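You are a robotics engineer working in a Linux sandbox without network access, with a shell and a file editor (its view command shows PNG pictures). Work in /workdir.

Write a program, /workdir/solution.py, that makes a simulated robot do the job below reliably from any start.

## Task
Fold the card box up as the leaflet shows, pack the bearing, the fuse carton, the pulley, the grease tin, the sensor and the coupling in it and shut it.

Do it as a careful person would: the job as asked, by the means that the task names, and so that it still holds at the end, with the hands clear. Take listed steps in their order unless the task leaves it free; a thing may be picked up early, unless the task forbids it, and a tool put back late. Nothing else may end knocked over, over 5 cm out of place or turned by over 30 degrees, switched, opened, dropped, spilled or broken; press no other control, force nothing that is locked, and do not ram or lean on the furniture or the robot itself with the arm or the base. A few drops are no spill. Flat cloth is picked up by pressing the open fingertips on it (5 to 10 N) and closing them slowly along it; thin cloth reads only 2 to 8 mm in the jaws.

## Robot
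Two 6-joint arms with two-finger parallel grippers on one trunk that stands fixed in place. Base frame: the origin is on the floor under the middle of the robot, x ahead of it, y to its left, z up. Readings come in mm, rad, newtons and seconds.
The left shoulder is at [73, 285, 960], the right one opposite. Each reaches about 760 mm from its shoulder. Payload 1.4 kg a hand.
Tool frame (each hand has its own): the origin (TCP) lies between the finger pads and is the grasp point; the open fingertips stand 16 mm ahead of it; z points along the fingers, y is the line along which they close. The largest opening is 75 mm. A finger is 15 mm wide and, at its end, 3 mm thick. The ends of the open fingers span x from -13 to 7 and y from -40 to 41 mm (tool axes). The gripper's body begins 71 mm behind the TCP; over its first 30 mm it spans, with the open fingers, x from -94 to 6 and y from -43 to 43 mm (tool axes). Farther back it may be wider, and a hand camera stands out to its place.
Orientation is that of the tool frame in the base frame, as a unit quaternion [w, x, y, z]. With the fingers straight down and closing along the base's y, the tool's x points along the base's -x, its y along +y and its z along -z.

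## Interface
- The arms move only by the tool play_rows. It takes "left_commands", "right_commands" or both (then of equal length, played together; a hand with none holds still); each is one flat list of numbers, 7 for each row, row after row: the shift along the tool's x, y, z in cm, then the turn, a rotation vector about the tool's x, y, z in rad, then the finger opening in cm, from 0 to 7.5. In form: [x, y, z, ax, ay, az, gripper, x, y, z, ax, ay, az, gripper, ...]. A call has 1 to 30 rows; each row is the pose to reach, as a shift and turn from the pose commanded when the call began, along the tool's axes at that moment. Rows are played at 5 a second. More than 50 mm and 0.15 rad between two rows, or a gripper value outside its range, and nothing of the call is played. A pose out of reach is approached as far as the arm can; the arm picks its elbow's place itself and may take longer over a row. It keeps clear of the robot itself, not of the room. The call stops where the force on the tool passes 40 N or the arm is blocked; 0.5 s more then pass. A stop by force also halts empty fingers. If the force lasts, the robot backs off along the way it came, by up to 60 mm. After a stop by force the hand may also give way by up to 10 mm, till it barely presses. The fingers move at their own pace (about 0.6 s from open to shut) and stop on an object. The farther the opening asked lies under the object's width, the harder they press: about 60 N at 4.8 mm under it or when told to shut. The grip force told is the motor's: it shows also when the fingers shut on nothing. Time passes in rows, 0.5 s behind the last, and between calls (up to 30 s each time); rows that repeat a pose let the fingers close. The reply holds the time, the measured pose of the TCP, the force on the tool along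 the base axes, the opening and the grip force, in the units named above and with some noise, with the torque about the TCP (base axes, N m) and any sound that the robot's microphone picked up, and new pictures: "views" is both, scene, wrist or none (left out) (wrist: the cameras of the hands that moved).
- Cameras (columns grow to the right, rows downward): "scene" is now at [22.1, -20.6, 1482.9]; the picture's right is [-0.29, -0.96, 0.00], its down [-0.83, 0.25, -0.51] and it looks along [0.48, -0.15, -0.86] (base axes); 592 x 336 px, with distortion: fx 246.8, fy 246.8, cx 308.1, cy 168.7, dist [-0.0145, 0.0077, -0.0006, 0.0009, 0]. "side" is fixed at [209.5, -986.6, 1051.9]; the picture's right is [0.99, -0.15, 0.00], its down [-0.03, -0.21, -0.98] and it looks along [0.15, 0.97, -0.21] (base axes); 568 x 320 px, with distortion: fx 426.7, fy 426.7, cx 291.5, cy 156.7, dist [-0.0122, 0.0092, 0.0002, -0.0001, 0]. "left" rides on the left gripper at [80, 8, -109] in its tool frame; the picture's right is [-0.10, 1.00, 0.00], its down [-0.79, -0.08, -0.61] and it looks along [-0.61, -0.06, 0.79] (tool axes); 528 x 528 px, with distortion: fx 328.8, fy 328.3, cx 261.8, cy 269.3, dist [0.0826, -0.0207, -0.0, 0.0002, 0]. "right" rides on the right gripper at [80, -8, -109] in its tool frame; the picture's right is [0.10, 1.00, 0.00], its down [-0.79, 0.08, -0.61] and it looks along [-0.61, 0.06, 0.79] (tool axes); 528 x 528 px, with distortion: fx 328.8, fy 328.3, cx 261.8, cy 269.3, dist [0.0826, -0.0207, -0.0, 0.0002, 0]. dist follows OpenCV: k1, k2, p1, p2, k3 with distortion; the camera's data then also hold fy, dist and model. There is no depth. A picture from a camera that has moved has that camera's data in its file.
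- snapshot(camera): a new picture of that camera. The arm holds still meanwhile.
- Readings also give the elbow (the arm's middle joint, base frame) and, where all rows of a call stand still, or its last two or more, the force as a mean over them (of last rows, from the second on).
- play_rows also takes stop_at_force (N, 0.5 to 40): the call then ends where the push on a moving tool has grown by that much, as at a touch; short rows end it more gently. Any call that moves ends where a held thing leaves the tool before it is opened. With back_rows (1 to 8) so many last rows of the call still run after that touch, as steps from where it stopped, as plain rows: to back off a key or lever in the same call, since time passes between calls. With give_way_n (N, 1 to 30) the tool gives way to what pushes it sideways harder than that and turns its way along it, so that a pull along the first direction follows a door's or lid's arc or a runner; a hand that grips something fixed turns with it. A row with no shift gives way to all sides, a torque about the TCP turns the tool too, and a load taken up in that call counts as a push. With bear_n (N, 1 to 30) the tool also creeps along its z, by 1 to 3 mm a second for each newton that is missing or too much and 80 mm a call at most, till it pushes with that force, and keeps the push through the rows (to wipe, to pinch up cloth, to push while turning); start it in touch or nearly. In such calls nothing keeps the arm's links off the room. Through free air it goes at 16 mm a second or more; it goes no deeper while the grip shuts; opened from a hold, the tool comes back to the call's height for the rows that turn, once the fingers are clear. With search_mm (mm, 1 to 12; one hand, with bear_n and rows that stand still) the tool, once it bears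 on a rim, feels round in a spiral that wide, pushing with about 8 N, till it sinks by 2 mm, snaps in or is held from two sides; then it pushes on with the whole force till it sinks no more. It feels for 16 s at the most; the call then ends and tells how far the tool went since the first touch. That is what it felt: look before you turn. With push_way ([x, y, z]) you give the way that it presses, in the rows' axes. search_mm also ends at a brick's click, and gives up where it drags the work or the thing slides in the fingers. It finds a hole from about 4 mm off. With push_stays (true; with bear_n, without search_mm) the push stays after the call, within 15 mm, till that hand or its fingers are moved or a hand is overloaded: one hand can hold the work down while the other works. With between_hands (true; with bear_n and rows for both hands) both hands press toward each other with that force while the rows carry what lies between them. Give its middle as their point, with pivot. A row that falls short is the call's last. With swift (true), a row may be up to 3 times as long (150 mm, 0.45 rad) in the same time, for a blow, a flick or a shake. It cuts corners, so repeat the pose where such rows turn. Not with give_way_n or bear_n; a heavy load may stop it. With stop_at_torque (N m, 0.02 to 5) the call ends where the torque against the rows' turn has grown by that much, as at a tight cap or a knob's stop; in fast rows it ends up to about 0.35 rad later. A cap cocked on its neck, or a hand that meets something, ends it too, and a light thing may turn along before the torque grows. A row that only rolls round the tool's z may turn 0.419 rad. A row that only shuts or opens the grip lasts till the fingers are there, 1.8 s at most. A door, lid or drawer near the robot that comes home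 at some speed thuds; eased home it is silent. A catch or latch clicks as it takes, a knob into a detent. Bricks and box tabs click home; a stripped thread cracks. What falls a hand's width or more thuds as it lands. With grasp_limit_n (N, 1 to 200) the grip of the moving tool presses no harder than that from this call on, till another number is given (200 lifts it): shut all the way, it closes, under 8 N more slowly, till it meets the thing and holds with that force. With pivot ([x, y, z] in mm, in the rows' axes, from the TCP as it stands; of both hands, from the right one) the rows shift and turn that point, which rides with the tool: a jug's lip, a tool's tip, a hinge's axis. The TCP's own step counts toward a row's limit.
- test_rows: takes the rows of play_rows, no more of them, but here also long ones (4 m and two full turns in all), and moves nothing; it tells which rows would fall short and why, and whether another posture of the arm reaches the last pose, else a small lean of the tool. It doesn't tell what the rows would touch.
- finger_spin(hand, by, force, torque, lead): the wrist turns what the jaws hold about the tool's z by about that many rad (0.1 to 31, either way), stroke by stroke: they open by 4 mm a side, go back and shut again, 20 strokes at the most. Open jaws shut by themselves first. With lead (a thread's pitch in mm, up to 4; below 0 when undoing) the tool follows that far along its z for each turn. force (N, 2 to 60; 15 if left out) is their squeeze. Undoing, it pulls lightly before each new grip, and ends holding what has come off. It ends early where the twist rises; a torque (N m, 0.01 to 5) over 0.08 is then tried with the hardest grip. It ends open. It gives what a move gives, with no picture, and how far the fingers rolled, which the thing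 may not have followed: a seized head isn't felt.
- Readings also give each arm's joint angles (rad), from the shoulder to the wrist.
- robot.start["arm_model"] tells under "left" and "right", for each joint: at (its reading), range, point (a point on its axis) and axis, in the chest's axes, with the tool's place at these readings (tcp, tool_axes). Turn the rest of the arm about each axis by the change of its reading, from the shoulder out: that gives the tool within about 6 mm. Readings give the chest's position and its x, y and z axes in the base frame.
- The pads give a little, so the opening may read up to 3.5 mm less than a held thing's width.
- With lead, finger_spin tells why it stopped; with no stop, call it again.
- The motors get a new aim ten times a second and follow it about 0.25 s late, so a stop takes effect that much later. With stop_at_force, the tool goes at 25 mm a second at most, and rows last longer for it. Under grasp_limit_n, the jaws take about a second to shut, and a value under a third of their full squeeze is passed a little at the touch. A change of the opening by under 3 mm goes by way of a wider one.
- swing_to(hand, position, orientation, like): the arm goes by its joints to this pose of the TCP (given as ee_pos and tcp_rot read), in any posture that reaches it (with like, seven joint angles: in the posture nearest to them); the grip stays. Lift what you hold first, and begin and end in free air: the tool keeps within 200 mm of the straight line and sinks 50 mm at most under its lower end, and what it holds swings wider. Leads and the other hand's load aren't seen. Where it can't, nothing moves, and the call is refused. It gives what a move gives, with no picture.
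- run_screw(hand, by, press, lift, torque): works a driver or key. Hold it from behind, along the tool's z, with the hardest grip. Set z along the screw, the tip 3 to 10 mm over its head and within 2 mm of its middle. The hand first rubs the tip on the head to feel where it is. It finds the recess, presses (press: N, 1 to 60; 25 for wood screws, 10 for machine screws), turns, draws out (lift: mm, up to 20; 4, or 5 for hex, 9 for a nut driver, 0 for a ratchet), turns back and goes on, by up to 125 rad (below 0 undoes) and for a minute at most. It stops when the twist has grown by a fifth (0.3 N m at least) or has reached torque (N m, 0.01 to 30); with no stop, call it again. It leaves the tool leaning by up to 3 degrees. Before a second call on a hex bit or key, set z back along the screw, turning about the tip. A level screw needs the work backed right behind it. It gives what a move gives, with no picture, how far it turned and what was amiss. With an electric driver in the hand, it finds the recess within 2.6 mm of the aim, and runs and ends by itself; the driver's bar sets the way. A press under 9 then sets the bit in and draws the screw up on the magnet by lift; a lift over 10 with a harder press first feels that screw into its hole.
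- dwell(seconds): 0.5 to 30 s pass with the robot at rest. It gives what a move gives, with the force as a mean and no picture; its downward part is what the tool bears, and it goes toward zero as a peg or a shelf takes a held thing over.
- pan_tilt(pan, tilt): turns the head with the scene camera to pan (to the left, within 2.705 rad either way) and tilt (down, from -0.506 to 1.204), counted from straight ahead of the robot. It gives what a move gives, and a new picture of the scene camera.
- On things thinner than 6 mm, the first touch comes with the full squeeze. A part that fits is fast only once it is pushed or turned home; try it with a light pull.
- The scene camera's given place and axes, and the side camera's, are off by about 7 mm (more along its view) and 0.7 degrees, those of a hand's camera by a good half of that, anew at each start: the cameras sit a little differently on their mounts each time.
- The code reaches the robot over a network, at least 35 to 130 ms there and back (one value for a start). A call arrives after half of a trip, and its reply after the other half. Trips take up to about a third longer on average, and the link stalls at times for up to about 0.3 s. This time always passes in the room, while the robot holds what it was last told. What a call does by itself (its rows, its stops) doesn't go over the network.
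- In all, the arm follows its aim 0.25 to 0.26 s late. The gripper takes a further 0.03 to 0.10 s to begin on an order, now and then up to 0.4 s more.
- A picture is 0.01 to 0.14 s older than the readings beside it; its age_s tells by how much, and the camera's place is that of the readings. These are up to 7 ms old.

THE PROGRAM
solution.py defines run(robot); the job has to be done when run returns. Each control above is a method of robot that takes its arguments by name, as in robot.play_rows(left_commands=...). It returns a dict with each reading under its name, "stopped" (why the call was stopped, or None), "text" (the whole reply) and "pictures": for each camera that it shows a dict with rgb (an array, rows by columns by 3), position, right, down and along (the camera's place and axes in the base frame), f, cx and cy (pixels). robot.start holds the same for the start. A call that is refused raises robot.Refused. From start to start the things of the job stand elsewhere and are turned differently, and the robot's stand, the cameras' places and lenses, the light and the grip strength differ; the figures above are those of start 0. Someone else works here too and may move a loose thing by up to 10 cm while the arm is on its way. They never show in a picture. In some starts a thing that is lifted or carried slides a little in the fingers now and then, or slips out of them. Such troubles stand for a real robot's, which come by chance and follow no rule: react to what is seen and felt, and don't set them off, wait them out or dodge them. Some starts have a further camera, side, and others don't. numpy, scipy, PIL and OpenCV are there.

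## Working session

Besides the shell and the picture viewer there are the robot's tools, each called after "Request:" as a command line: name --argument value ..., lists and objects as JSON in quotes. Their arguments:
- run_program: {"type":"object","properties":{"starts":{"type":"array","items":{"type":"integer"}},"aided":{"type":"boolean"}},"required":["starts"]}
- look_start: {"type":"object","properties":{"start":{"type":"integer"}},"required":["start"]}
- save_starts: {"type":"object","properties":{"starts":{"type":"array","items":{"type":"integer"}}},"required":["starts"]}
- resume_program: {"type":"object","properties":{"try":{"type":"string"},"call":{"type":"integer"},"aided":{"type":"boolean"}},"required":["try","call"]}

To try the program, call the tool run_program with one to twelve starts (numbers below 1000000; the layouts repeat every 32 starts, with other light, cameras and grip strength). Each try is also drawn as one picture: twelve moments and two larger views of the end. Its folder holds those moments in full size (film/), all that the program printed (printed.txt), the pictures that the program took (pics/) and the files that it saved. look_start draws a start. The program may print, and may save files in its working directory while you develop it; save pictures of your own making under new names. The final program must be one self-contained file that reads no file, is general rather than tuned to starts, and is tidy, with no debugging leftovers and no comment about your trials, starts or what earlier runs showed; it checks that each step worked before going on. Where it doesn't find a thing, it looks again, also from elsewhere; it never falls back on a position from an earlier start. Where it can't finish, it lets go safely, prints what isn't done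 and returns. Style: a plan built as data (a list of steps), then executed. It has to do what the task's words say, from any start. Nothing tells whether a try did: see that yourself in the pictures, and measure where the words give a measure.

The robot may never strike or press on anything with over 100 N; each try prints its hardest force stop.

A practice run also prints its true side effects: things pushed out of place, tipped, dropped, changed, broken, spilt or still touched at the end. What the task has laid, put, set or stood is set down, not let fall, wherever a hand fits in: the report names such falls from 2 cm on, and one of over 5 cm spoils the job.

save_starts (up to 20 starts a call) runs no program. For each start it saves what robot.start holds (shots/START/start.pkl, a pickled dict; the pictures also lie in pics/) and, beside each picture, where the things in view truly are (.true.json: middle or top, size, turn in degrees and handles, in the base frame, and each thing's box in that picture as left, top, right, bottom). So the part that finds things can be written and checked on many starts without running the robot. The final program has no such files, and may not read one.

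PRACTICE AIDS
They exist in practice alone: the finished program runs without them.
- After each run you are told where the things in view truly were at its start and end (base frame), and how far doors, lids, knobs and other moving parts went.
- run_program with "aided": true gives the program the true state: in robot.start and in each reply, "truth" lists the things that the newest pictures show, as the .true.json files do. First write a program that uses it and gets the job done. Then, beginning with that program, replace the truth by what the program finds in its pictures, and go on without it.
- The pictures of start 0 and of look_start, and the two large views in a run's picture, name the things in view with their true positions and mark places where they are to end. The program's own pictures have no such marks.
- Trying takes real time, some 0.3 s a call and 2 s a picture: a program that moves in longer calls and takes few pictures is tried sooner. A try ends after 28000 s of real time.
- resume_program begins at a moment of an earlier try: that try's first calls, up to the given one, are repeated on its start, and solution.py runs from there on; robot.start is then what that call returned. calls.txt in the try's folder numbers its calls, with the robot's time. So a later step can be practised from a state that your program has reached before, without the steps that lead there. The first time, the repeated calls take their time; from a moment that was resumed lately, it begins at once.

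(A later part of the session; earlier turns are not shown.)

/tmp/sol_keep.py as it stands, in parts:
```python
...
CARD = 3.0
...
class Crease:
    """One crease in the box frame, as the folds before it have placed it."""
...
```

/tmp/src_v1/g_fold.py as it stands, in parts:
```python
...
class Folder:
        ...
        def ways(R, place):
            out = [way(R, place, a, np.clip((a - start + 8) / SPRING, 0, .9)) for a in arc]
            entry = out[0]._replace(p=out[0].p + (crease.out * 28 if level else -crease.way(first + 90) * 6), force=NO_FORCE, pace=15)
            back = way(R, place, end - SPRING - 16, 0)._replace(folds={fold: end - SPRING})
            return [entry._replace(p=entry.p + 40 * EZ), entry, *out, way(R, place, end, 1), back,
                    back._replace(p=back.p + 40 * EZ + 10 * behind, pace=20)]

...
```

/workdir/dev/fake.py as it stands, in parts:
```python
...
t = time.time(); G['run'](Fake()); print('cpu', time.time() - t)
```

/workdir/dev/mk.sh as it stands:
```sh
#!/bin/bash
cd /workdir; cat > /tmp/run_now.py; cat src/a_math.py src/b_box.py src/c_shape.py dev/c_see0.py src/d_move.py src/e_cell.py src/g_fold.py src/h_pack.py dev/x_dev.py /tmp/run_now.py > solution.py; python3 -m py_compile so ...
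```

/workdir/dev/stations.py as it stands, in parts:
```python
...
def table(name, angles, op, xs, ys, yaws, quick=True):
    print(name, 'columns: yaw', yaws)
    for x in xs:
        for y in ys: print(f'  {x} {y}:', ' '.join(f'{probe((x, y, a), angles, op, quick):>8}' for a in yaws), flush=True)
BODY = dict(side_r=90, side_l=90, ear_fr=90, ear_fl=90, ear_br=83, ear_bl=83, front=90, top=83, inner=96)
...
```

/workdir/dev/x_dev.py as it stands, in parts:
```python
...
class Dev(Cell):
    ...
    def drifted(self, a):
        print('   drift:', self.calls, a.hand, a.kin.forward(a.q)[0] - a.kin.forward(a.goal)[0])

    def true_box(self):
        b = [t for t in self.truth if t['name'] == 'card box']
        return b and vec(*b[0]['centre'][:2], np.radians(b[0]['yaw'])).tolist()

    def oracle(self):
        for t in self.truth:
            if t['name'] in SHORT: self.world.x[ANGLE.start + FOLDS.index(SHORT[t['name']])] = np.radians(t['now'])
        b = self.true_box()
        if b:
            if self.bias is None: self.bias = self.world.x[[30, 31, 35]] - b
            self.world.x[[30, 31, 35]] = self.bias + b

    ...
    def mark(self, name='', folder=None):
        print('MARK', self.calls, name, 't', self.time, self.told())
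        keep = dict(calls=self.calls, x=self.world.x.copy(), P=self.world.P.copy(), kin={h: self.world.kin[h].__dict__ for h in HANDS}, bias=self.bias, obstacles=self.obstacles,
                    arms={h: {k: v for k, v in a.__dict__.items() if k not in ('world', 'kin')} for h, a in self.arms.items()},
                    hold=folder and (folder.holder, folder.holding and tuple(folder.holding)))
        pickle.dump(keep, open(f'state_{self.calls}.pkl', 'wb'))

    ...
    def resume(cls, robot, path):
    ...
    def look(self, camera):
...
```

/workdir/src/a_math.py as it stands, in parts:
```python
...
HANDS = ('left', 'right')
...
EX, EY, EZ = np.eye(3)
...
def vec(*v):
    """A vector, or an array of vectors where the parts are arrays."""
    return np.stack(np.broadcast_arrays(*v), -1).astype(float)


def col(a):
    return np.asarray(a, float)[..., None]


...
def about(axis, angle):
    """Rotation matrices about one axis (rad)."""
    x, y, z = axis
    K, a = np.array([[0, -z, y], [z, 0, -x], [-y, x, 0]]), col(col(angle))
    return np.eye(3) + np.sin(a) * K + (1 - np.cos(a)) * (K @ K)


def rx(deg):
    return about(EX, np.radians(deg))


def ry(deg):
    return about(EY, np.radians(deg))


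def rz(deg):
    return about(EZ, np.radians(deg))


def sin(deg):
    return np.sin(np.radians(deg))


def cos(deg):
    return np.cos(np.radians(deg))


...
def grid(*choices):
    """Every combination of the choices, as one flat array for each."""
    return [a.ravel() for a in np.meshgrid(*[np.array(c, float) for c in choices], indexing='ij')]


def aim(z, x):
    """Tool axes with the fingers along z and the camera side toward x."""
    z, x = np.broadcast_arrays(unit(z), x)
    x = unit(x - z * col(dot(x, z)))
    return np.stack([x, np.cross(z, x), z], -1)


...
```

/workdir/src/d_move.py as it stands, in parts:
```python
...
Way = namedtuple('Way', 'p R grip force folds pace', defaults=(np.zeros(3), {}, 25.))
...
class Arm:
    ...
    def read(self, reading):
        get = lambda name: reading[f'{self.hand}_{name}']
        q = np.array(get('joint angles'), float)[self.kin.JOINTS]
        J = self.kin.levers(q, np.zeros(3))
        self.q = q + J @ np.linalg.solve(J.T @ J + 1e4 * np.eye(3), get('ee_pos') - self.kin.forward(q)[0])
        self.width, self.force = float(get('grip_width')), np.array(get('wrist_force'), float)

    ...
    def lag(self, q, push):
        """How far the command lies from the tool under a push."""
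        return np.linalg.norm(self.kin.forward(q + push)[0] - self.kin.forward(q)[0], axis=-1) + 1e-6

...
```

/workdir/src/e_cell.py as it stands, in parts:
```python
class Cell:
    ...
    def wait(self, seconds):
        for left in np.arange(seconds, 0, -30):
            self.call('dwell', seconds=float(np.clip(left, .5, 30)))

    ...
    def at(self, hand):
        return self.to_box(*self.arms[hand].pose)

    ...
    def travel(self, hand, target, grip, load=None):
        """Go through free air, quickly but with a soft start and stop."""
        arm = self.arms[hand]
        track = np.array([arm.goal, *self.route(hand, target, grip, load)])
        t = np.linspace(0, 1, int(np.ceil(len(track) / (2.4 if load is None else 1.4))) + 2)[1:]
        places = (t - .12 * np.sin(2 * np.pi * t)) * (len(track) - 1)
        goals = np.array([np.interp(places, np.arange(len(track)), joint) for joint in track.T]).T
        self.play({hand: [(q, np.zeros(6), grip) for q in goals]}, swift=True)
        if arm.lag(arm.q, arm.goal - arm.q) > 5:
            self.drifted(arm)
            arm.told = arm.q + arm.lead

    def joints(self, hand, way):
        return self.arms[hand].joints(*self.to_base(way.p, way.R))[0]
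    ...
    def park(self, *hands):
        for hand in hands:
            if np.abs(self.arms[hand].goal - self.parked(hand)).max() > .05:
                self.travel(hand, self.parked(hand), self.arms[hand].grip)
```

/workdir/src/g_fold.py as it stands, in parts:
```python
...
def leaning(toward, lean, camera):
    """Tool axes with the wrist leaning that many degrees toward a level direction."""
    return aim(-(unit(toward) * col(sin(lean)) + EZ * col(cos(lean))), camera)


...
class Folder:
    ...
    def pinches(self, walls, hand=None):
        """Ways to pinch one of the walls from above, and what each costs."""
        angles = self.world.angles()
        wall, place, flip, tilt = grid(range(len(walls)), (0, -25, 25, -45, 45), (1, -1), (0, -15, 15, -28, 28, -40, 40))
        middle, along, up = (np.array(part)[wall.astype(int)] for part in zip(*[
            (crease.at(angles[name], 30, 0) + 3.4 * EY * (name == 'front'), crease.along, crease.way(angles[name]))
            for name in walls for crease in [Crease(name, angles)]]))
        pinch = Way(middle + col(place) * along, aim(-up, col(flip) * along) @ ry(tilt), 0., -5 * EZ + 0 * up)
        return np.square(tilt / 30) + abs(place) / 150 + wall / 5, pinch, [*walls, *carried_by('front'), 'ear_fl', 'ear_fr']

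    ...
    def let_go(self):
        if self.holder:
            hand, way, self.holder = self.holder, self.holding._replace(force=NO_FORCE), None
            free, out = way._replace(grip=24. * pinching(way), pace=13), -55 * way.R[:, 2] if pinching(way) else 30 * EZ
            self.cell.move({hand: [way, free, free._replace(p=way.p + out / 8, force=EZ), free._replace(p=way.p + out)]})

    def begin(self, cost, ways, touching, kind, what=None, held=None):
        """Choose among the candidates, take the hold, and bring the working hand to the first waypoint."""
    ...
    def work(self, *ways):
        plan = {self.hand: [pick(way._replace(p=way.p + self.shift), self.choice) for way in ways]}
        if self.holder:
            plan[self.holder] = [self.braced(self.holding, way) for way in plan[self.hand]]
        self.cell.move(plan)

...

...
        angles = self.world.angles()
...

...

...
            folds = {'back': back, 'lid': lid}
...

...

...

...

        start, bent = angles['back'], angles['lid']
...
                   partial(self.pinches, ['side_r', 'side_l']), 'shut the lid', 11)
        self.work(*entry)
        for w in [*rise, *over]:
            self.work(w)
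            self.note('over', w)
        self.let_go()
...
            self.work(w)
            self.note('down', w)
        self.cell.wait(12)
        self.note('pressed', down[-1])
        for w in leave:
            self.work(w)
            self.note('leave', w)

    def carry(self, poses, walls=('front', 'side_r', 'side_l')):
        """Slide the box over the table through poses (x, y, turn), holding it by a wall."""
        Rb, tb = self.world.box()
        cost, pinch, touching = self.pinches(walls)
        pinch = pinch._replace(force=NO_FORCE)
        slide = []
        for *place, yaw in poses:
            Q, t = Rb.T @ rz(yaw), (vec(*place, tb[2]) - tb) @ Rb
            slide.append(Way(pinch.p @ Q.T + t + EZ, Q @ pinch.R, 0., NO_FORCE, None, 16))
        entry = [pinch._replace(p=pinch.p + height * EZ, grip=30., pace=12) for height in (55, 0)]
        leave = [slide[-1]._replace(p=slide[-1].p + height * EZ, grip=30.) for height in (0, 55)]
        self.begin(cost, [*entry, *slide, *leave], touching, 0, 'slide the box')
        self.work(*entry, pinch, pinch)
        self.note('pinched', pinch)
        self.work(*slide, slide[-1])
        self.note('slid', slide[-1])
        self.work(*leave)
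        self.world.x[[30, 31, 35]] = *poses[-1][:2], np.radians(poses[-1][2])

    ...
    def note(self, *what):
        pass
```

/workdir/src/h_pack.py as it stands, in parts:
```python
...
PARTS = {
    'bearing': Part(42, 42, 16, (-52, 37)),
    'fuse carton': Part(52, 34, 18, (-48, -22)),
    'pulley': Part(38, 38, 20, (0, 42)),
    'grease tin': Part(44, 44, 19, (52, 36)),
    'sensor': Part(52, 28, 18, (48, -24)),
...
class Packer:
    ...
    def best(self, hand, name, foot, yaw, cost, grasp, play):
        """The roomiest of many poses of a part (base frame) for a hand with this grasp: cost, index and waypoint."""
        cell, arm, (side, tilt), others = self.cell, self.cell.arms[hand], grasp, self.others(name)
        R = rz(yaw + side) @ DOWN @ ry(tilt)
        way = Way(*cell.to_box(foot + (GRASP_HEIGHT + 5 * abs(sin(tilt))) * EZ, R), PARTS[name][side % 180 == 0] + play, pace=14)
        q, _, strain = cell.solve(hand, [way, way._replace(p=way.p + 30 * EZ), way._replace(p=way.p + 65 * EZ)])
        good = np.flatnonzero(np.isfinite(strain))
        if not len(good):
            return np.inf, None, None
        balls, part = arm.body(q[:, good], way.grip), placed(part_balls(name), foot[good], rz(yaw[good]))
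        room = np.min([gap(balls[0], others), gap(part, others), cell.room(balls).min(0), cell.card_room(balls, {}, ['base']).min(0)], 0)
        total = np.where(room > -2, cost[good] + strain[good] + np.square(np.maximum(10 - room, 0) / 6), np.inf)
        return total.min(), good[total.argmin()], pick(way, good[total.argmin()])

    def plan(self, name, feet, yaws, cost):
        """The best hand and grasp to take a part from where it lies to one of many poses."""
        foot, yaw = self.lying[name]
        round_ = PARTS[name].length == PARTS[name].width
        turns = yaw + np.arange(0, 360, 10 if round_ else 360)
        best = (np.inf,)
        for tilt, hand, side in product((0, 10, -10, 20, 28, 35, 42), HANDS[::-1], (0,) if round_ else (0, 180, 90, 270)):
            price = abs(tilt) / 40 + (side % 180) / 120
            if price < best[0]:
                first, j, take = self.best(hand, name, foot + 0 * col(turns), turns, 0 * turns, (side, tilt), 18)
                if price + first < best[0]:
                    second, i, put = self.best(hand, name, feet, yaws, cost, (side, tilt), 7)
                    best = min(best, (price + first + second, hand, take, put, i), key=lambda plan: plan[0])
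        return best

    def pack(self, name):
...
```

```bash
cd /workdir; python3 - <<'EOF'
s = open('src/g_fold.py').read()
a, b = s.index('    def shut(self):'), s.index('    def carry(self, poses,')
s = s[:a] + '''    def shut(self, squeeze=114):
        """Straddle the lid's edge: one finger pushes the lid over, the other bends the tuck in behind the front wall."""
        angles = self.world.angles()
        place, flip, tilt = grid((0, -20, 20), (1, -1), (0, -12, 12, -24, 24, -34, 34))

        def way(rear, lean, grip, force, folds, pace=12.):
            """The waypoint with the rear pad's tip at a point, and the wrist leaning toward the front."""
            p = rear - grip / 2 * vec(0, cos(lean), sin(lean)) + vec(place, 0, 4 * abs(sin(tilt)))
            return Way(p, leaning(-EY, lean, col(flip) * EX) @ ry(tilt), grip, force, folds, pace)

        def hooked(back, lid, force):
            folds = {'back': back, 'lid': lid}
            corner = Crease('lid', folds).at(lid, 144.3, 0)
            return way(corner + vec(0, 2, -30), 0, 75., -force * EY, folds)

        def on_lid(lid, radius=112.):
            crease = Crease('lid', {'back': 90})
            return crease.at(lid, radius, 0) - CARD / 2 * crease.way(lid + 90), crease.way(lid + 90)

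        def pressing(lid, lean, force, off=0., pace=10.):
            rear, ahead = on_lid(lid)
            return way(rear - off * ahead, lean, 75., force * ahead, {'back': 90, 'lid': lid}, pace)

        def guiding(lid, tuck, lean, force):
            folds = {'back': 90, 'lid': lid, 'tuck': tuck}
            (rear, ahead), crease = on_lid(lid), Crease('tuck', folds)
            face = -crease.way(tuck + 90)
            grip = ((crease.origin - rear) @ face + CARD / 2) / (vec(0, -cos(lean), -sin(lean)) @ face)
            return way(rear, lean, grip, force * ahead + EY, folds, 6.)

        start, bent = angles['back'], angles['lid']
        first = hooked(start, bent, 0)
        entry = [first._replace(p=first.p + vec(0, 18, height), pace=15) for height in (85, 0)]
        rise = [hooked(start + t * (90 - start), bent + t * 8, 1.3 * t) for t in np.linspace(0, 1, 5)]
        over = [pressing(lid, lean, 1.8) for lid, lean in ((22, 0), (34, 3), (46, 8), (56, 14))]
        guide = [pressing(64, 21, 1.8), guiding(64, 92, 21, 1.8), guiding(64, squeeze, 21, 1.8), guiding(72, squeeze - 3, 21, 1.8), guiding(80, 102, 18, 2)]
        down = [pressing(81, 4, 2, 0, 6), pressing(86, 4, 4, 0, 5), pressing(91, 4, 5, 0, 5)]
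        leave = [pressing(90, 4, 0), pressing(90, 4, 0, 15, 6), pressing(90, 4, 0, 60)]
        self.begin(np.square(tilt / 30) + abs(place) / 100, [*entry, *rise, *over, *guide, *down, *leave], ['lid', 'tuck', 'top', 'inner', 'front'],
                   partial(self.pinches, ['side_r', 'side_l']), 'shut the lid', 11)
        self.work(*entry)
        for w in [*rise, *over]:
            self.work(w)
            self.note('over', w)
        self.let_go()
        for w in [*guide, *down]:
            self.work(w)
            self.note('down', w)
        self.cell.wait(12)
        self.note('pressed', down[-1])
        for w in leave:
            self.work(w)
            self.note('leave', w)

''' + s[b:]
open('src/g_fold.py', 'w').write(s)
EOF
cat > /tmp/r.py <<'EOF'
def run(robot):
    c, f = Dev.resume(robot, '/workdir/runs/048_start30/state_275.pkl'); c.mute = ('ear_fr', 'ear_fl', 'side_l', 'side_r', 'front', 'top', 'inner', 'ear_bl', 'ear_br', 'wing_l', 'wing_r')
    f.shut(); c.park(*HANDS); c.look('scene'); c.oracle(); c.mark('shut', f); c.wait(30); c.look('scene'); c.mark('later', f)
EOF
dev/mk.sh < /tmp/r.py && timeout 500 python3 -u dev/fake.py 30 2>&1 | cut -c1-250
```

```text
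left {'ik0': 27, 'ik5': 1, 'ik6': 2, 'ik8': 1, 'ik9': 2, 'ik10': 2, 'ik11': 2, '1:tuck:body': 3} ok 2 holds 0
right {'ik0': 42} ok 0 holds False
Traceback (most recent call last):
  File "/workdir/dev/fake.py", line 46, in <module>
    t = time.time(); G['run'](Fake()); print('cpu', time.time() - t)
                     ~~~~~~~~^^^^^^^^
  File "/workdir/solution.py", line 1633, in run
    f.shut(); c.park(*HANDS); c.look('scene'); c.oracle(); c.mark('shut', f); c.wait(30); c.look('scene'); c.mark('later', f)
    ~~~~~~^^
  File "/workdir/solution.py", line 1371, in shut
    self.begin(np.square(tilt / 30) + abs(place) / 100, [*entry, *rise, *over, *guide, *down, *leave], ['lid', 'tuck', 'top', 'inner', 'front'],
    ~~~~~~~~~~^^^^^^^^^^^^^^^^^^^^^^^^^^^^^^^^^^^^^^^^^^^^^^^^^^^^^^^^^^^^^^^^^^^^^^^^^^^^^^^^^^^^^^^^^^^^^^^^^^^^^^^^^^^^^^^^^^^^^^^^^^^^^^^^^^
  File "/workdir/solution.py", line 994, in begin
    raise Trouble(f'no way to {what} from here')
<run_path>.Trouble: no way to shut the lid from here
```

```bash
cd /workdir; sed -i "s/def shut(self, squeeze=114):/def shut(self, squeeze=114, held=11):/; s/'shut the lid', 11)/'shut the lid', held)/" src/g_fold.py; dev/mk.sh < /tmp/r.py; cat > /tmp/s.py <<'EOF'
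exec(open('/workdir/dev/stations.py').read())
up = dict(BODY, back=37, wing_r=93, wing_l=93, tuck=67)
yaws = (-90, -60, -30, -10, 10, 30, 45, 60, 90, 120, 150, 180)
table('shut', up, lambda f: f.shut(), (340, 400, 460), (100, 160), yaws, True)
for held in 11, 9:
    table('shut', up, lambda f: f.shut(held=held), (340, 400, 460), (100, 160), yaws, False)
EOF
time python3 /tmp/s.py
```

```text
shut columns: yaw (-90, -60, -30, -10, 10, 30, 45, 60, 90, 120, 150, 180)
  340 100:        -   L0.5/4   L0.3/6   L0.3/6   L0.4/6   L0.9/1        -        -        -        -   L0.3/4   L0.9/2
  340 160:        -   L0.5/4   L0.3/6   L0.2/6   L0.3/7   L0.4/5        -        -        -        -   L0.2/5   L0.4/6
  400 100:        -   L1.6/1   L0.3/7   L0.3/7   L0.7/5        -        -        -        -        -   L0.3/4        -
  400 160:        -   L1.7/1   L0.3/6   L0.3/9   L0.3/7   L0.8/3        -        -        -        -   L0.3/7   L0.7/4
  460 100:        -        -   L0.9/4   L0.5/5   L1.1/2        -        -        -        -   L0.9/3   L0.6/5        -
  460 160:        -        -   L0.9/3   L0.4/7   L0.6/5   L1.5/1        -        -        -   L0.9/3   L0.4/7   L1.2/1
shut columns: yaw (-90, -60, -30, -10, 10, 30, 45, 60, 90, 120, 150, 180)
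  340 100:        -        -        -        -        -        -        -        -        -        -        -        -
  340 160:        -        -        -        -        -     L0.2        -        -        -        -        -        -
  400 100:        -        -        -        -        -        -        -        -        -        -        -        -
  400 160:        -        -        -        -        -        -        -        -        -        -        -        -
  460 100:        -        -        -        -        -        -        -        -        -        -        -        -
  460 160:        -        -        -        -        -        -        -        -        -        -        -        -
shut columns: yaw (-90, -60, -30, -10, 10, 30, 45, 60, 90, 120, 150, 180)
  340 100:        -        -        -        -        -        -        -        -        -        -        -        -
  340 160:        -        -        -        -        -        -        -        -        -        -        -        -
  400 100:        -        -        -        -        -        -        -        -        -        -        -        -
  400 160:        -        -        -        -        -        -        -        -        -        -        -        -
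  460 100:        -        -        -        -        -        -        -        -        -        -        -        -
  460 160:        -        -        -        -        -        -        -        -        -        -        -        -
real	0m14.199s
user	0m14.255s
sys	0m0.128s
```

```bash
cd /workdir; sed -i "s/partial(self.pinches, \['side_r', 'side_l'\]), 'shut the lid'/partial(self.pinches, ['front', 'side_r', 'side_l']), 'shut the lid'/" src/g_fold.py; dev/mk.sh < /tmp/r.py; cat > /tmp/s.py <<'EOF'
exec(open('/workdir/dev/stations.py').read())
up = dict(BODY, back=37, wing_r=93, wing_l=93, tuck=67)
yaws = (-60, -45, -30, -20, -10, 0, 10, 30, 150, 180)
for held in 11, 10, 9, 8:
    table(f'shut {held}', up, lambda f: f.shut(held=held), (340, 400, 460), (100, 160), yaws, False)
EOF
time python3 /tmp/s.py
```

```text
shut 11 columns: yaw (-60, -45, -30, -20, -10, 0, 10, 30, 150, 180)
  340 100:        -        -        -        -        -        -        -        -        -        -
  340 160:        -        -        -        -        -        -        -     L0.2        -        -
  400 100:        -        -        -        -        -        -        -        -        -        -
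  400 160:        -        -        -        -        -        -        -        -        -        -
  460 100:        -        -        -        -        -        -        -        -        -        -
  460 160:        -        -        -        -        -        -        -        -        -        -
shut 10 columns: yaw (-60, -45, -30, -20, -10, 0, 10, 30, 150, 180)
  340 100:        -        -        -        -        -        -     L0.4     L0.2        -        -
  340 160:        -        -        -        -        -        -        -     L0.2        -        -
  400 100:     L0.8     L0.8        -        -        -        -     L0.4        -        -        -
  400 160:     L0.8     L0.8        -        -        -        -        -     L0.4        -        -
  460 100:        -        -        -     L0.2     L0.2        -     L0.8        -        -        -
  460 160:        -        -        -     L0.2     L0.2        -        -     L0.8        -        -
shut 9 columns: yaw (-60, -45, -30, -20, -10, 0, 10, 30, 150, 180)
  340 100:        -        -        -        -        -        -        -        -        -        -
  340 160:        -        -        -        -        -        -        -        -        -        -
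  400 100:     L0.8     L0.8     L0.4        -     L0.4        -        -        -        -        -
  400 160:     L0.8     L0.8     L0.4        -     L0.2        -        -        -        -        -
  460 100:        -        -     L0.8     L0.2     L0.2        -        -        -        -        -
  460 160:        -        -        -     L0.2     L0.4        -        -        -        -        -
shut 8 columns: yaw (-60, -45, -30, -20, -10, 0, 10, 30, 150, 180)
  340 100:     L0.4     L0.2     L0.2     L0.2     L0.2     L0.2     L0.2     L0.2        -        -
  340 160:     L0.4     L0.2        -        -     L0.2     L0.2     L0.2     L0.2        -        -
  400 100:     L0.8     L0.8     L0.4     L0.4     L0.4     L0.2     L0.4        -        -        -
  400 160:     L0.8     L0.8     L0.4     L0.4     L0.2     L0.2     L0.4     L0.2        -        -
  460 100:        -        -     L0.8     L0.2     L0.2        -     L0.6        -        -        -
  460 160:        -        -     L0.8     L0.2     L0.4     L0.4        -     L0.8        -        -
real	0m25.488s
user	0m25.553s
sys	0m0.128s
```

```bash
cd /workdir; python3 - <<'EOF'
s = open('src/g_fold.py').read()
s = s.replace('''        for w in [*rise, *over]:
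            self.work(w)
            self.note('over', w)
        self.let_go()
        for w in [*guide, *down]:''', '''        for w in [*rise, *over[:held - 7]]:
            self.work(w)
            self.note('over', w)
        self.cell.wait(5)
        self.let_go()
        for w in [*over[held - 7:], *guide, *down]:''')
open('src/g_fold.py', 'w').write(s)
EOF
cat > /tmp/r.py <<'EOF'
def glide(c, goal, n=4):
    a = vec(*c.world.x[[30, 31]], np.degrees(c.world.x[35]))
    return [a + t * (vec(*goal) - a) for t in np.linspace(0, 1, n + 1)[1:]]

def run(robot):
    c, f = Dev.resume(robot, '/workdir/runs/048_start30/state_275.pkl'); c.mute = ('ear_fr', 'ear_fl', 'side_l', 'side_r', 'front', 'top', 'inner', 'ear_bl', 'ear_br', 'wing_l', 'wing_r')
    f.carry(glide(c, (460, 130, -15), 4)); c.park(*HANDS); c.look('scene'); c.oracle(); c.mark('dragged', f)
    f.shut(held=10); c.park(*HANDS); c.look('scene'); c.oracle(); c.mark('shut', f); c.wait(30); c.look('scene'); c.mark('later', f)
EOF
dev/mk.sh < /tmp/r.py && timeout 500 python3 -u dev/fake.py 30 2>&1 | cut -c1-250| grep -v '^ [0-9]'
```

```text
> slide the box: left cost 0.25 p [-15 -78  32] z [ 26  -4 -97] x [-95  18 -26] 0.1s
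MARK 281 dragged t 13.2 {}
> shut the lid: left cost 0.16 p [  0 194  91] z [ 21   0 -98] x [-98   0 -21] hold [-45 -73  31] [ 64   1 -77] [77 -1 64] -5 0.2s
MARK 311 shut t 59.6 {}
MARK 313 later t 59.6 {}
cpu 1.05816650390625
```

Request:
resume_program --try "048_start30" --call 275 --aided true

```text
start 30: the program ran to its end; ended at 1071 s after 38 calls; force stops 0; side effects: none; picture: runs/052_start30/film.png
truly, at the start (base frame, mm): card box middle [422.0, 59.0, 741.0], turned -92.0 degrees; bearing middle [550.0, -186.0, 752.0], turned 177.0 degrees; card box inside top [424.0, 59.0, 743.0], turned -92.0 degrees; fuse carton middle [461.0, -174.0, 753.0], turned 168.0 degrees; pulley middle [539.0, -265.0, 754.0], turned 172.0 degrees; grease tin middle [450.0, -253.0, 753.0], turned -176.0 degrees; sensor middle [524.0, -344.0, 753.0], turned 175.0 degrees; coupling middle [439.0, -332.0, 755.0], turned 172.0 degrees; card box inner wall middle [265.0, 65.0, 741.0], turned to 0.0 degrees (shut 90.0, open 0.0); card box wall top middle [293.0, 64.0, 741.0], turned to -0.0 degrees (shut 90.0, open 0.0); card box front wall middle [321.0, 63.0, 741.0], turned to -0.0 degrees (shut 90.0, open 0.0); card box right front ear middle [316.0, -53.0, 741.0], turned to -0.0 degrees (shut 90.0, open 0.0); card box right side middle [418.0, -57.0, 741.0], turned to 0.0 degrees (shut 90.0, open 0.0); card box left front ear middle [323.0, 179.0, 741.0], turned to -0.0 degrees (shut 90.0, open 0.0); spares tray middle [495.0, -259.0, 746.0], turned 172.0 degrees; card box left side middle [426.0, 176.0, 741.0], turned to 0.0 degrees (shut 90.0, open 0.0)
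truly, at the end (base frame, mm): card box middle [447.0, 152.0, 741.0], turned -3.0 degrees; bearing middle [550.0, -186.0, 752.0], turned 177.0 degrees; card box inside top [447.0, 153.0, 743.0], turned -3.0 degrees; fuse carton middle [461.0, -174.0, 753.0], turned 168.0 degrees; pulley middle [539.0, -265.0, 754.0], turned 172.0 degrees; grease tin middle [450.0, -253.0, 753.0], turned -176.0 degrees; sensor middle [524.0, -344.0, 753.0], turned 175.0 degrees; coupling middle [439.0, -332.0, 755.0], turned 172.0 degrees; card box left lid wing middle [369.0, 288.0, 847.0], turned to 94.7 degrees (shut 90.0, open 0.0); card box lid flap middle [456.0, 321.0, 917.0], turned to 58.1 degrees (shut 90.0, open 0.0); card box lid middle [455.0, 299.0, 836.0], turned to 24.6 degrees (shut 90.0, open 0.0); card box left back ear middle [387.0, 231.0, 766.0], turned to 85.0 degrees (shut 90.0, open 0.0); card box right lid wing middle [541.0, 279.0, 847.0], turned to 91.0 degrees (shut 90.0, open 0.0); card box back wall middle [452.0, 247.0, 757.0], turned to 38.5 degrees (shut 90.0, open 0.0); spares tray middle [495.0, -259.0, 746.0], turned 172.0 degrees; card box left side middle [355.0, 157.0, 766.0], turned to 89.2 degrees (shut 90.0, open 0.0)
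truly, parts that move: card box inner wall turns from 90 (shut) to 0 (open) degrees: 0 at the start, 0 to 98.6 on the way, 97.7 at the end; card box wall top turns from 90 (shut) to 0 (open) degrees: -0 at the start, -0 to 82.1 on the way, 81.4 at the end; card box front wall turns from 90 (shut) to 0 (open) degrees: -0 at the start, -0 to 90.5 on the way, 89.5 at the end; card box right front ear turns from 90 (shut) to 0 (open) degrees: -0 at the start, -0 to 90.7 on the way, 89.6 at the end; card box right side turns from 90 (shut) to 0 (open) degrees: 0 at the start, 0 to 89.5 on the way, 89.1 at the end; card box left front ear turns from 90 (shut) to 0 (open) degrees: -0 at the start, -0 to -0 on the way, -0 at the end; card box left side turns from 90 (shut) to 0 (open) degrees: 0 at the start, 0 to 89.5 on the way, 89.2 at the end; card box left back ear turns from 90 (shut) to 0 (open) degrees: 85 at the start, 83.3 to 85.1 on the way, 85 at the end
] -12 0
 290 over left at [ -2.7  23.7 161.2] err [-2.7  1.6 -3.4] felt [-0.1 -1.4  1.9] w 74.9 {lid: 13, tuck: 67} box [474, 151, 742] -12 0
 291 over left at [ -2.1  -0.2 155.6] err [-2.1  1.4 -0.3] felt [ 0.1 -1.7 -0.1] w 74.9 {lid: 25, tuck: 67} box [474, 151, 742] -12 0
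 292 over left at [ -1.9 -21.1 142.5] err [-1.9  1.3 -0.8] felt [-0.1 -1.5  0.4] w 74.9 {lid: 37, tuck: 67} box [474, 151, 742] -12 0
 293 over left at [ -2.3 -40.3 123.9] err [-2.3 -0.2 -1.3] felt [ 0.  -1.1 -0.1] w 74.9 {lid: 50, tuck: 67} box [474, 151, 742] -12 0
 296 down left at [-11.8 -48.8 111.4] err [-11.8   3.1   5.1] felt [ 1.7 -0.9 -2.8] w 74.9 {lid: 48, tuck: 67} box [462, 131, 741] -16 0
 297 down left at [-13.5 -41.7 107.5] err [-13.5  16.8  19. ] felt [ 2.6 -2.7 -3.5] w 74.9 {lid: 45, tuck: 67} box [461, 131, 742] -16 0
 298 down left at [-12.1 -24.1 119.1] err [-12.1  21.8  25.7] felt [  2.3  -0.7 -12. ] w 48.5 {lid: 40, tuck: 87} box [461, 128, 741] -17 0
 299 down left at [-10.5   0.7 129.6] err [-10.5  40.2  33.7] felt [  1.8  -2.8 -13. ] w 38.9 {lid: 32, tuck: 103} box [460, 127, 741] -17 0
 300 down left at [-11.7  -0.8 125.7] err [-11.7  44.6  44.2] felt [  2.   -3.  -15.6] w 38.9 {lid: 40, tuck: 103} box [459, 126, 741] -18 0
 301 down left at [-11.1   7.1 117.8] err [-11.1  57.2  50.7] felt [  2.2  -3.  -20.7] w 39.4 {lid: 60, tuck: 102} box [459, 125, 741] -18 0
 302 down left at [ -8.  -30.1  94.2] err [-8.  41.2 26.3] felt [  2.4  -5.1 -17. ] w 75.1 {lid: 47, tuck: 67} box [459, 124, 741] -17 0
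 303 down left at [ -8.  -28.8  91.3] err [-8.  43.7 33. ] felt [  2.7  -5.2 -20.8] w 75.1 {lid: 50, tuck: 67} box [459, 124, 741] -17 0
 304 down left at [ -7.7 -24.6  87.3] err [-7.7 48.3 38.8] felt [  3.   -4.6 -25. ] w 75.1 {lid: 59, tuck: 67} box [459, 124, 741] -17 0
 305 pressed left at [ -7.7 -24.9  87. ] err [-7.7 48.  38.5] felt [  2.9  -4.6 -25. ] w 75.1 {lid: 59, tuck: 66} box [459, 124, 741] -17 0
 306 leave left at [ -7.4 -24.1  88.7] err [-7.4 48.8 38.3] felt [  2.8  -5.5 -20.5] w 75.1 {lid: 59, tuck: 67} box [459, 124, 741] -17 0
 307 leave left at [ -7.9 -27.3  91.7] err [-7.9 45.6 26.2] felt [  1.7  -5.8 -15.2] w 75.1 {lid: 53, tuck: 67} box [460, 124, 741] -17 0
 308 leave left at [ -6.6 -47.3 103.7] err [-6.6 25.6 -6.7] felt [-0.5 -4.1  2.6] w 74.9 {lid: 41, tuck: 67} box [455, 100, 741] -17 0
MARK 311 shut t 1040.2 {back: 38, lid: 25, tuck: 58} box [447, 152, 741] -3 0
MARK 313 later t 1071.0 {back: 38, lid: 25, tuck: 58} box [447, 152, 741] -3 0
```

```bash
cd /workdir; sed -i "s/(side, tilt), 18)/(side, tilt), 30)/; s/PARTS\[name\]\[side % 180 == 0\] + play, pace=14)/min(PARTS[name][side % 180 == 0] + play, 75), pace=14)/" src/h_pack.py; cat > /tmp/r.py <<'EOF'
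def glide(c, goal, n=4):
    a = vec(*c.world.x[[30, 31]], np.degrees(c.world.x[35]))
    return [a + t * (vec(*goal) - a) for t in np.linspace(0, 1, n + 1)[1:]]

def run(robot):
    c, f = Dev.resume(robot, '/workdir/runs/048_start30/state_275.pkl'); c.mute = ('ear_fr', 'ear_fl', 'side_l', 'side_r', 'front', 'top', 'inner')
    f.carry(glide(c, (370, 70, -10), 4)); c.park(*HANDS); c.look('scene'); c.oracle(); c.mark('dragged', f)
    k = Packer(c); c.world.x[30] += 7
    T = {'bearing': (550, -186, 177), 'fuse carton': (461, -174, 168), 'pulley': (539, -265, 172), 'grease tin': (450, -253, -176), 'sensor': (524, -344, 175), 'coupling': (439, -332, 172)}
    for n, (x, y, a) in T.items(): k.lying[n] = vec(x, y - 6, 744), a
    for n in PARTS:
        k.pack(n)
        print([(t['name'], (vec(*t['centre']) - [*c.true_box()[:2], 740]) @ about(EZ, c.true_box()[2])) for t in c.truth if t['name'] == n and c.true_box()])
    c.look('right'); c.park(*HANDS); c.look('scene'); c.oracle(); c.mark('packed', f)
EOF
dev/mk.sh < /tmp/r.py && timeout 500 python3 -u dev/fake.py 30 2>&1 | cut -c1-250| grep -v '^ '
```

```text
> slide the box: left cost 0.25 p [-40 -81  32] z [ 26  -3 -97] x [-95  16 -26] 0.1s
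MARK 281 dragged t 14.0 {}
bearing (np.float64(0.5797701454637348), 'right') [ 0.  0. -1.] [-52.  37.   8.] [-0.9  0.5 -0. ]
[]
fuse carton (np.float64(0.23398377664680212), 'right') [ 0.  0. -1.] [-48. -22.   8.] [-1.  0. -0.]
[]
pulley (np.float64(0.6239451654321767), 'right') [ 0.  0. -1.] [-0. 42.  8.] [-0.7  0.7  0. ]
[]
grease tin (np.float64(2.2536029723615365), 'right') [ 0.  -0.2 -1. ] [47.  30.   8.9] [ 1.  -0.3  0.2]
[]
sensor (np.float64(0.9572929080059032), 'right') [ 0.2  0.  -1. ] [ 48.  -24.    8.9] [ 1.  -0.3 -0.2]
[]
coupling (np.float64(1.0329011189226103), 'right') [ 0.  0. -1.] [ -0. -20.   8.] [-1.  0. -0.]
[]
MARK 326 packed t 130.0 {}
cpu 3.4420697689056396
```

Request:
resume_program --try "048_start30" --call 275 --aided true

```text
start 30: the program ran to its end; ended at 1106 s after 51 calls; force stops 0; side effects: none; picture: runs/053_start30/film.png
truly, at the start (base frame, mm): card box middle [422.0, 59.0, 741.0], turned -92.0 degrees; bearing middle [550.0, -186.0, 752.0], turned 177.0 degrees; card box inside top [424.0, 59.0, 743.0], turned -92.0 degrees; fuse carton middle [461.0, -174.0, 753.0], turned 168.0 degrees; pulley middle [539.0, -265.0, 754.0], turned 172.0 degrees; grease tin middle [450.0, -253.0, 753.0], turned -176.0 degrees; sensor middle [524.0, -344.0, 753.0], turned 175.0 degrees; coupling middle [439.0, -332.0, 755.0], turned 172.0 degrees; card box inner wall middle [265.0, 65.0, 741.0], turned to 0.0 degrees (shut 90.0, open 0.0); card box wall top middle [293.0, 64.0, 741.0], turned to -0.0 degrees (shut 90.0, open 0.0); card box front wall middle [321.0, 63.0, 741.0], turned to -0.0 degrees (shut 90.0, open 0.0); card box right front ear middle [316.0, -53.0, 741.0], turned to -0.0 degrees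 (shut 90.0, open 0.0); card box right side middle [418.0, -57.0, 741.0], turned to 0.0 degrees (shut 90.0, open 0.0); card box left front ear middle [323.0, 179.0, 741.0], turned to -0.0 degrees (shut 90.0, open 0.0); spares tray middle [495.0, -259.0, 746.0], turned 172.0 degrees; card box left side middle [426.0, 176.0, 741.0], turned to 0.0 degrees (shut 90.0, open 0.0)
truly, at the end (base frame, mm): card box middle [390.0, 85.0, 741.0], turned -8.0 degrees; bearing middle [551.0, -186.0, 752.0], turned 172.0 degrees; card box inside top [390.0, 87.0, 743.0], turned -8.0 degrees; fuse carton middle [335.0, 72.0, 752.0], turned 176.0 degrees; pulley middle [550.0, -272.0, 754.0], turned 133.0 degrees; grease tin middle [460.0, -256.0, 753.0], turned -177.0 degrees; sensor middle [525.0, -344.0, 753.0], turned 175.0 degrees; coupling middle [448.0, -342.0, 755.0], turned 157.0 degrees; card box lid flap middle [422.0, 310.0, 875.0], turned to 67.3 degrees (shut 90.0, open 0.0); card box left lid wing middle [328.0, 261.0, 830.0], turned to 94.7 degrees (shut 90.0, open 0.0); card box lid middle [414.0, 257.0, 813.0], turned to -1.0 degrees (shut 90.0, open 0.0); card box right lid wing middle [499.0, 237.0, 830.0], turned to 91.7 degrees (shut 90.0, open 0.0); card box left back ear middle [337.0, 169.0, 766.0], turned to 84.7 degrees (shut 90.0, open 0.0); spares tray middle [495.0, -259.0, 746.0], turned 172.0 degrees; card box back wall middle [403.0, 181.0, 756.0], turned to 37.1 degrees (shut 90.0, open 0.0); card box left side middle [299.0, 98.0, 766.0], turned to 89.1 degrees (shut 90.0, open 0.0)
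truly, parts that move: card box inner wall turns from 90 (shut) to 0 (open) degrees: 0 at the start, 0 to 98.6 on the way, 97.6 at the end; card box wall top turns from 90 (shut) to 0 (open) degrees: -0 at the start, -0 to 82.1 on the way, 81.4 at the end; card box front wall turns from 90 (shut) to 0 (open) degrees: -0 at the start, -0 to 89.5 on the way, 89.5 at the end; card box right front ear turns from 90 (shut) to 0 (open) degrees: -0 at the start, -0 to -0 on the way, -0 at the end; card box right side turns from 90 (shut) to 0 (open) degrees: 0 at the start, 0 to 89.2 on the way, 89.2 at the end; card box left front ear turns from 90 (shut) to 0 (open) degrees: -0 at the start, -0 to -0 on the way, -0 at the end; card box left side turns from 90 (shut) to 0 (open) degrees: 0 at the start, 0 to 89.2 on the way, 89.1 at the end; card box lid flap turns from 90 (shut) to 0 (open) degrees: 67.3 at the start, 67.3 to 67.3 on the way, 67.3 at the end
> slide the box: left cost 0.25 p [-40 -81  32] z [ 26  -3 -97] x [-95  16 -26] 0.1s
 277 pinched left at [ -0.4 -73.2  31.8] err [-0.4  0.2  0.3] felt [-0.4  0.4  1.8] w 8.9 {back: 38, ear_bl: 85, ear_br: 85} box [457, 166, 742] 30 0
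 278 slid left at [-156.1  -94.5   33.6] err [ 0.6 -2.5  1.3] felt [ 0.1 -0.  -0.9] w 8.6 {back: 38, ear_bl: 85, ear_br: 85} box [381, 79, 742] -9 0
MARK 281 dragged t 977.6 {back: 38, ear_bl: 85, tuck: 67, wing_l: 95, wing_r: 92} box [381, 79, 741] -9 0
bearing (np.float64(0.577530882832524), 'right') [ 0.  0. -1.] [-52.  37.   8.] [-0.9  0.5 -0. ]
 took 0.0 [-1.7  0.1  6.5]
   drift: 286 right [-0.6 -2.5 -6.8]
 put 0.0 [0.5 5.2 6.9]
[('bearing', array([ 209.4, -235.1,   12. ]))]
fuse carton (np.float64(0.23550804923196333), 'right') [ 0.  0. -1.] [-48. -22.   8.] [-1.  0. -0.]
   drift: 289 right [0.8 1.9 6.2]
 took 34.6 [-2.3  0.2 -6.8]
 put 34.3 [ 0.1  1.3 -1.8]
[('fuse carton', array([-52.3, -21.4,  12. ]))]
pulley (np.float64(0.6970313395559031), 'right') [ 0.  0. -1.] [-0. 42.  8.] [-0.7  0.7  0. ]
 took 0.0 [0.6 0.  4.1]
 put 0.0 [-0.1  2.5 -5. ]
[('pulley', array([ 208.1, -331.3,   14. ]))]
grease tin (np.float64(2.446502496391102), 'right') [ 0.  -0.2 -1. ] [47.  30.   8.9] [ 1.  -0.3  0.2]
 took 0.0 [ 2.2 -4.1 10.9]
   drift: 307 right [  0.1  -4.6 -15.9]
 put 0.0 [ 0.1  7.3 -1.3]
[('grease tin', array([ 116.8, -327.9,   13. ]))]
sensor (np.float64(0.9437617266060612), 'right') [ 0.2  0.  -1. ] [ 48.  -24.    8.9] [ 1.  -0.3 -0.2]
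   drift: 310 right [-1.7  6.  -7.1]
 took 0.0 [ 5.9 -4.3  8. ]
   drift: 314 right [6.1 1.  2.9]
 put 0.0 [-2.9 -0.9 -2. ]
[('sensor', array([ 193.4, -406. ,   13. ]))]
coupling (np.float64(1.0429653298254453), 'right') [ 0.  0. -1.] [ -0. -20.   8.] [-1.  0. -0.]
 took 0.0 [-4.1 -1.3 -2. ]
 put 0.0 [-4.8  1.9 -0.5]
[('coupling', array([ 116.9, -414.8,   15. ]))]
MARK 326 packed t 1105.7 {back: 37, ear_bl: 85, tuck: 67, wing_l: 95, wing_r: 92} box [390, 85, 741] -8 0
```

```bash
cd /workdir; python3 - <<'EOF'
s = open('src/e_cell.py').read()
s = s.replace('''        if arm.lag(arm.q, arm.goal - arm.q) > 5:
            self.drifted(arm)
            arm.told = arm.q + arm.lead
''', '''        if arm.lag(arm.q, arm.goal - arm.q) > 5:
            self.drifted(arm)
            self.wait(1)
            self.drifted(arm)
''')
open('src/e_cell.py', 'w').write(s)
s = open('src/g_fold.py').read()
s = s.replace('''        place, flip, tilt = grid((0, -20, 20), (1, -1), (0, -12, 12, -24, 24, -34, 34))

        def way(rear''', '''        place, flip, tilt, swing = grid((0, -20, 20), (1, -1), (0, -12, 12, -24, 24, -34, 34), (0, -20, 20))

        def way(rear''')
s = s.replace('''            p = rear - grip / 2 * vec(0, cos(lean), sin(lean)) + vec(place, 0, 4 * abs(sin(tilt)))
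            return Way(p, leaning(-EY, lean, col(flip) * EX) @ ry(tilt), grip, force, folds, pace)''',
'''            p = rear - grip / 2 * vec(0, cos(lean), sin(lean)) + vec(place, 0, 4 * abs(sin(tilt)))
            return Way(p, rx(lean) @ rz(swing) @ aim(-EZ, col(flip) * EX) @ ry(tilt), grip, force, folds, pace)''')
s = s.replace("self.begin(np.square(tilt / 30) + abs(place) / 100, [*entry, *rise, *over, *guide,", "self.begin(np.square(tilt / 30) + abs(place) / 100 + abs(swing) / 30, [*entry, *rise, *over, *guide,")
s = s.replace('''        for w in [*rise, *over[:held - 7]]:
            self.work(w)
            self.note('over', w)
        self.cell.wait(5)
        self.let_go()
        for w in [*over[held - 7:], *guide, *down]:''', '''        ways = [*entry, *rise, *over, *guide, *down]
        self.work(*ways[2:held - 1])
        self.work(ways[held - 1])
        self.note('over', ways[held - 1])
        self.let_go()
        for w in ways[held:]:''')
s = s.replace("(0, -15, 15, -28, 28, -40, 40))\n        middle", "(0, -15, 15, -28, 28, -40, 40, -50, 50))\n        middle")
open('src/g_fold.py', 'w').write(s)
EOF
dev/mk.sh < /tmp/r.py; cat > /tmp/s.py <<'EOF'
exec(open('/workdir/dev/stations.py').read())
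up = dict(BODY, back=37, wing_r=93, wing_l=93, tuck=67)
yaws = (-90, -60, -45, -30, -15, 0, 15, 30, 45, 135, 150, 165, 180, 200, 220)
for held in 12, 11:
    table(f'shut {held}', up, lambda f: f.shut(held=held), (340, 400, 460), (100, 160), yaws, False)
EOF
time python3 /tmp/s.py
```

```text
shut 12 columns: yaw (-90, -60, -45, -30, -15, 0, 15, 30, 45, 135, 150, 165, 180, 200, 220)
  340 100:        -        -        -        -        -        -        -        -        -        -        -        -        -        -        -
  340 160:        -        -        -        -        -        -        -        -        -        -        -        -        -        -        -
  400 100:        -        -        -        -        -        -        -        -        -        -        -        -        -        -        -
  400 160:        -        -        -        -        -        -        -        -        -        -        -        -        -        -        -
  460 100:        -        -        -        -        -        -        -        -        -        -        -        -        -        -        -
  460 160:        -        -        -        -        -        -        -        -        -        -        -        -        -        -        -
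shut 11 columns: yaw (-90, -60, -45, -30, -15, 0, 15, 30, 45, 135, 150, 165, 180, 200, 220)
  340 100:        -        -        -        -        -        -        -     L0.8        -        -        -        -        -        -        -
  340 160:        -        -        -        -        -        -        -     L0.2        -        -        -        -        -        -        -
  400 100:        -        -        -        -        -        -     L0.6        -        -        -        -        -        -        -        -
  400 160:        -        -        -        -        -        -        -     L0.8        -        -        -        -        -        -        -
  460 100:        -        -        -        -        -        -     L1.3        -        -        -        -        -        -        -        -
  460 160:        -        -        -        -        -        -        -     L1.3        -        -        -        -        -        -        -
real	0m45.861s
user	0m44.998s
sys	0m0.783s
```

```bash
cd /workdir; cat > /tmp/r.py <<'EOF'
def glide(c, goal, n=4):
    a = vec(*c.world.x[[30, 31]], np.degrees(c.world.x[35]))
    return [a + t * (vec(*goal) - a) for t in np.linspace(0, 1, n + 1)[1:]]

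def run(robot):
    c, f = Dev.resume(robot, '/workdir/runs/048_start30/state_275.pkl'); c.mute = ('ear_fr', 'ear_fl', 'side_l', 'side_r', 'front', 'top', 'inner', 'ear_bl', 'ear_br', 'wing_l', 'wing_r')
    f.carry(glide(c, (350, 150, 27), 4)); c.park(*HANDS); c.look('scene'); c.oracle(); c.mark('dragged', f)
    f.shut(held=11); c.park(*HANDS); c.look('scene'); c.oracle(); c.mark('shut', f); c.wait(30); c.look('scene'); c.mark('later', f)
EOF
dev/mk.sh < /tmp/r.py && timeout 500 python3 -u dev/fake.py 30 2>&1 | cut -c1-250| grep -v '^ [0-9]'
```

```text
> slide the box: left cost 0.25 p [-23 -62  32] z [ 26   1 -97] x [-97   1 -26] 0.1s
MARK 281 dragged t 13.1 {}
> shut the lid: left cost 1.03 p [ 20 194  91] z [ 20  -7 -98] x [-92  33 -21] hold [-92 -45  31] [  1  77 -64] [-1 64 77] -5 0.3s
MARK 304 shut t 53.7 {}
MARK 306 later t 53.7 {}
cpu 1.2889809608459473
```

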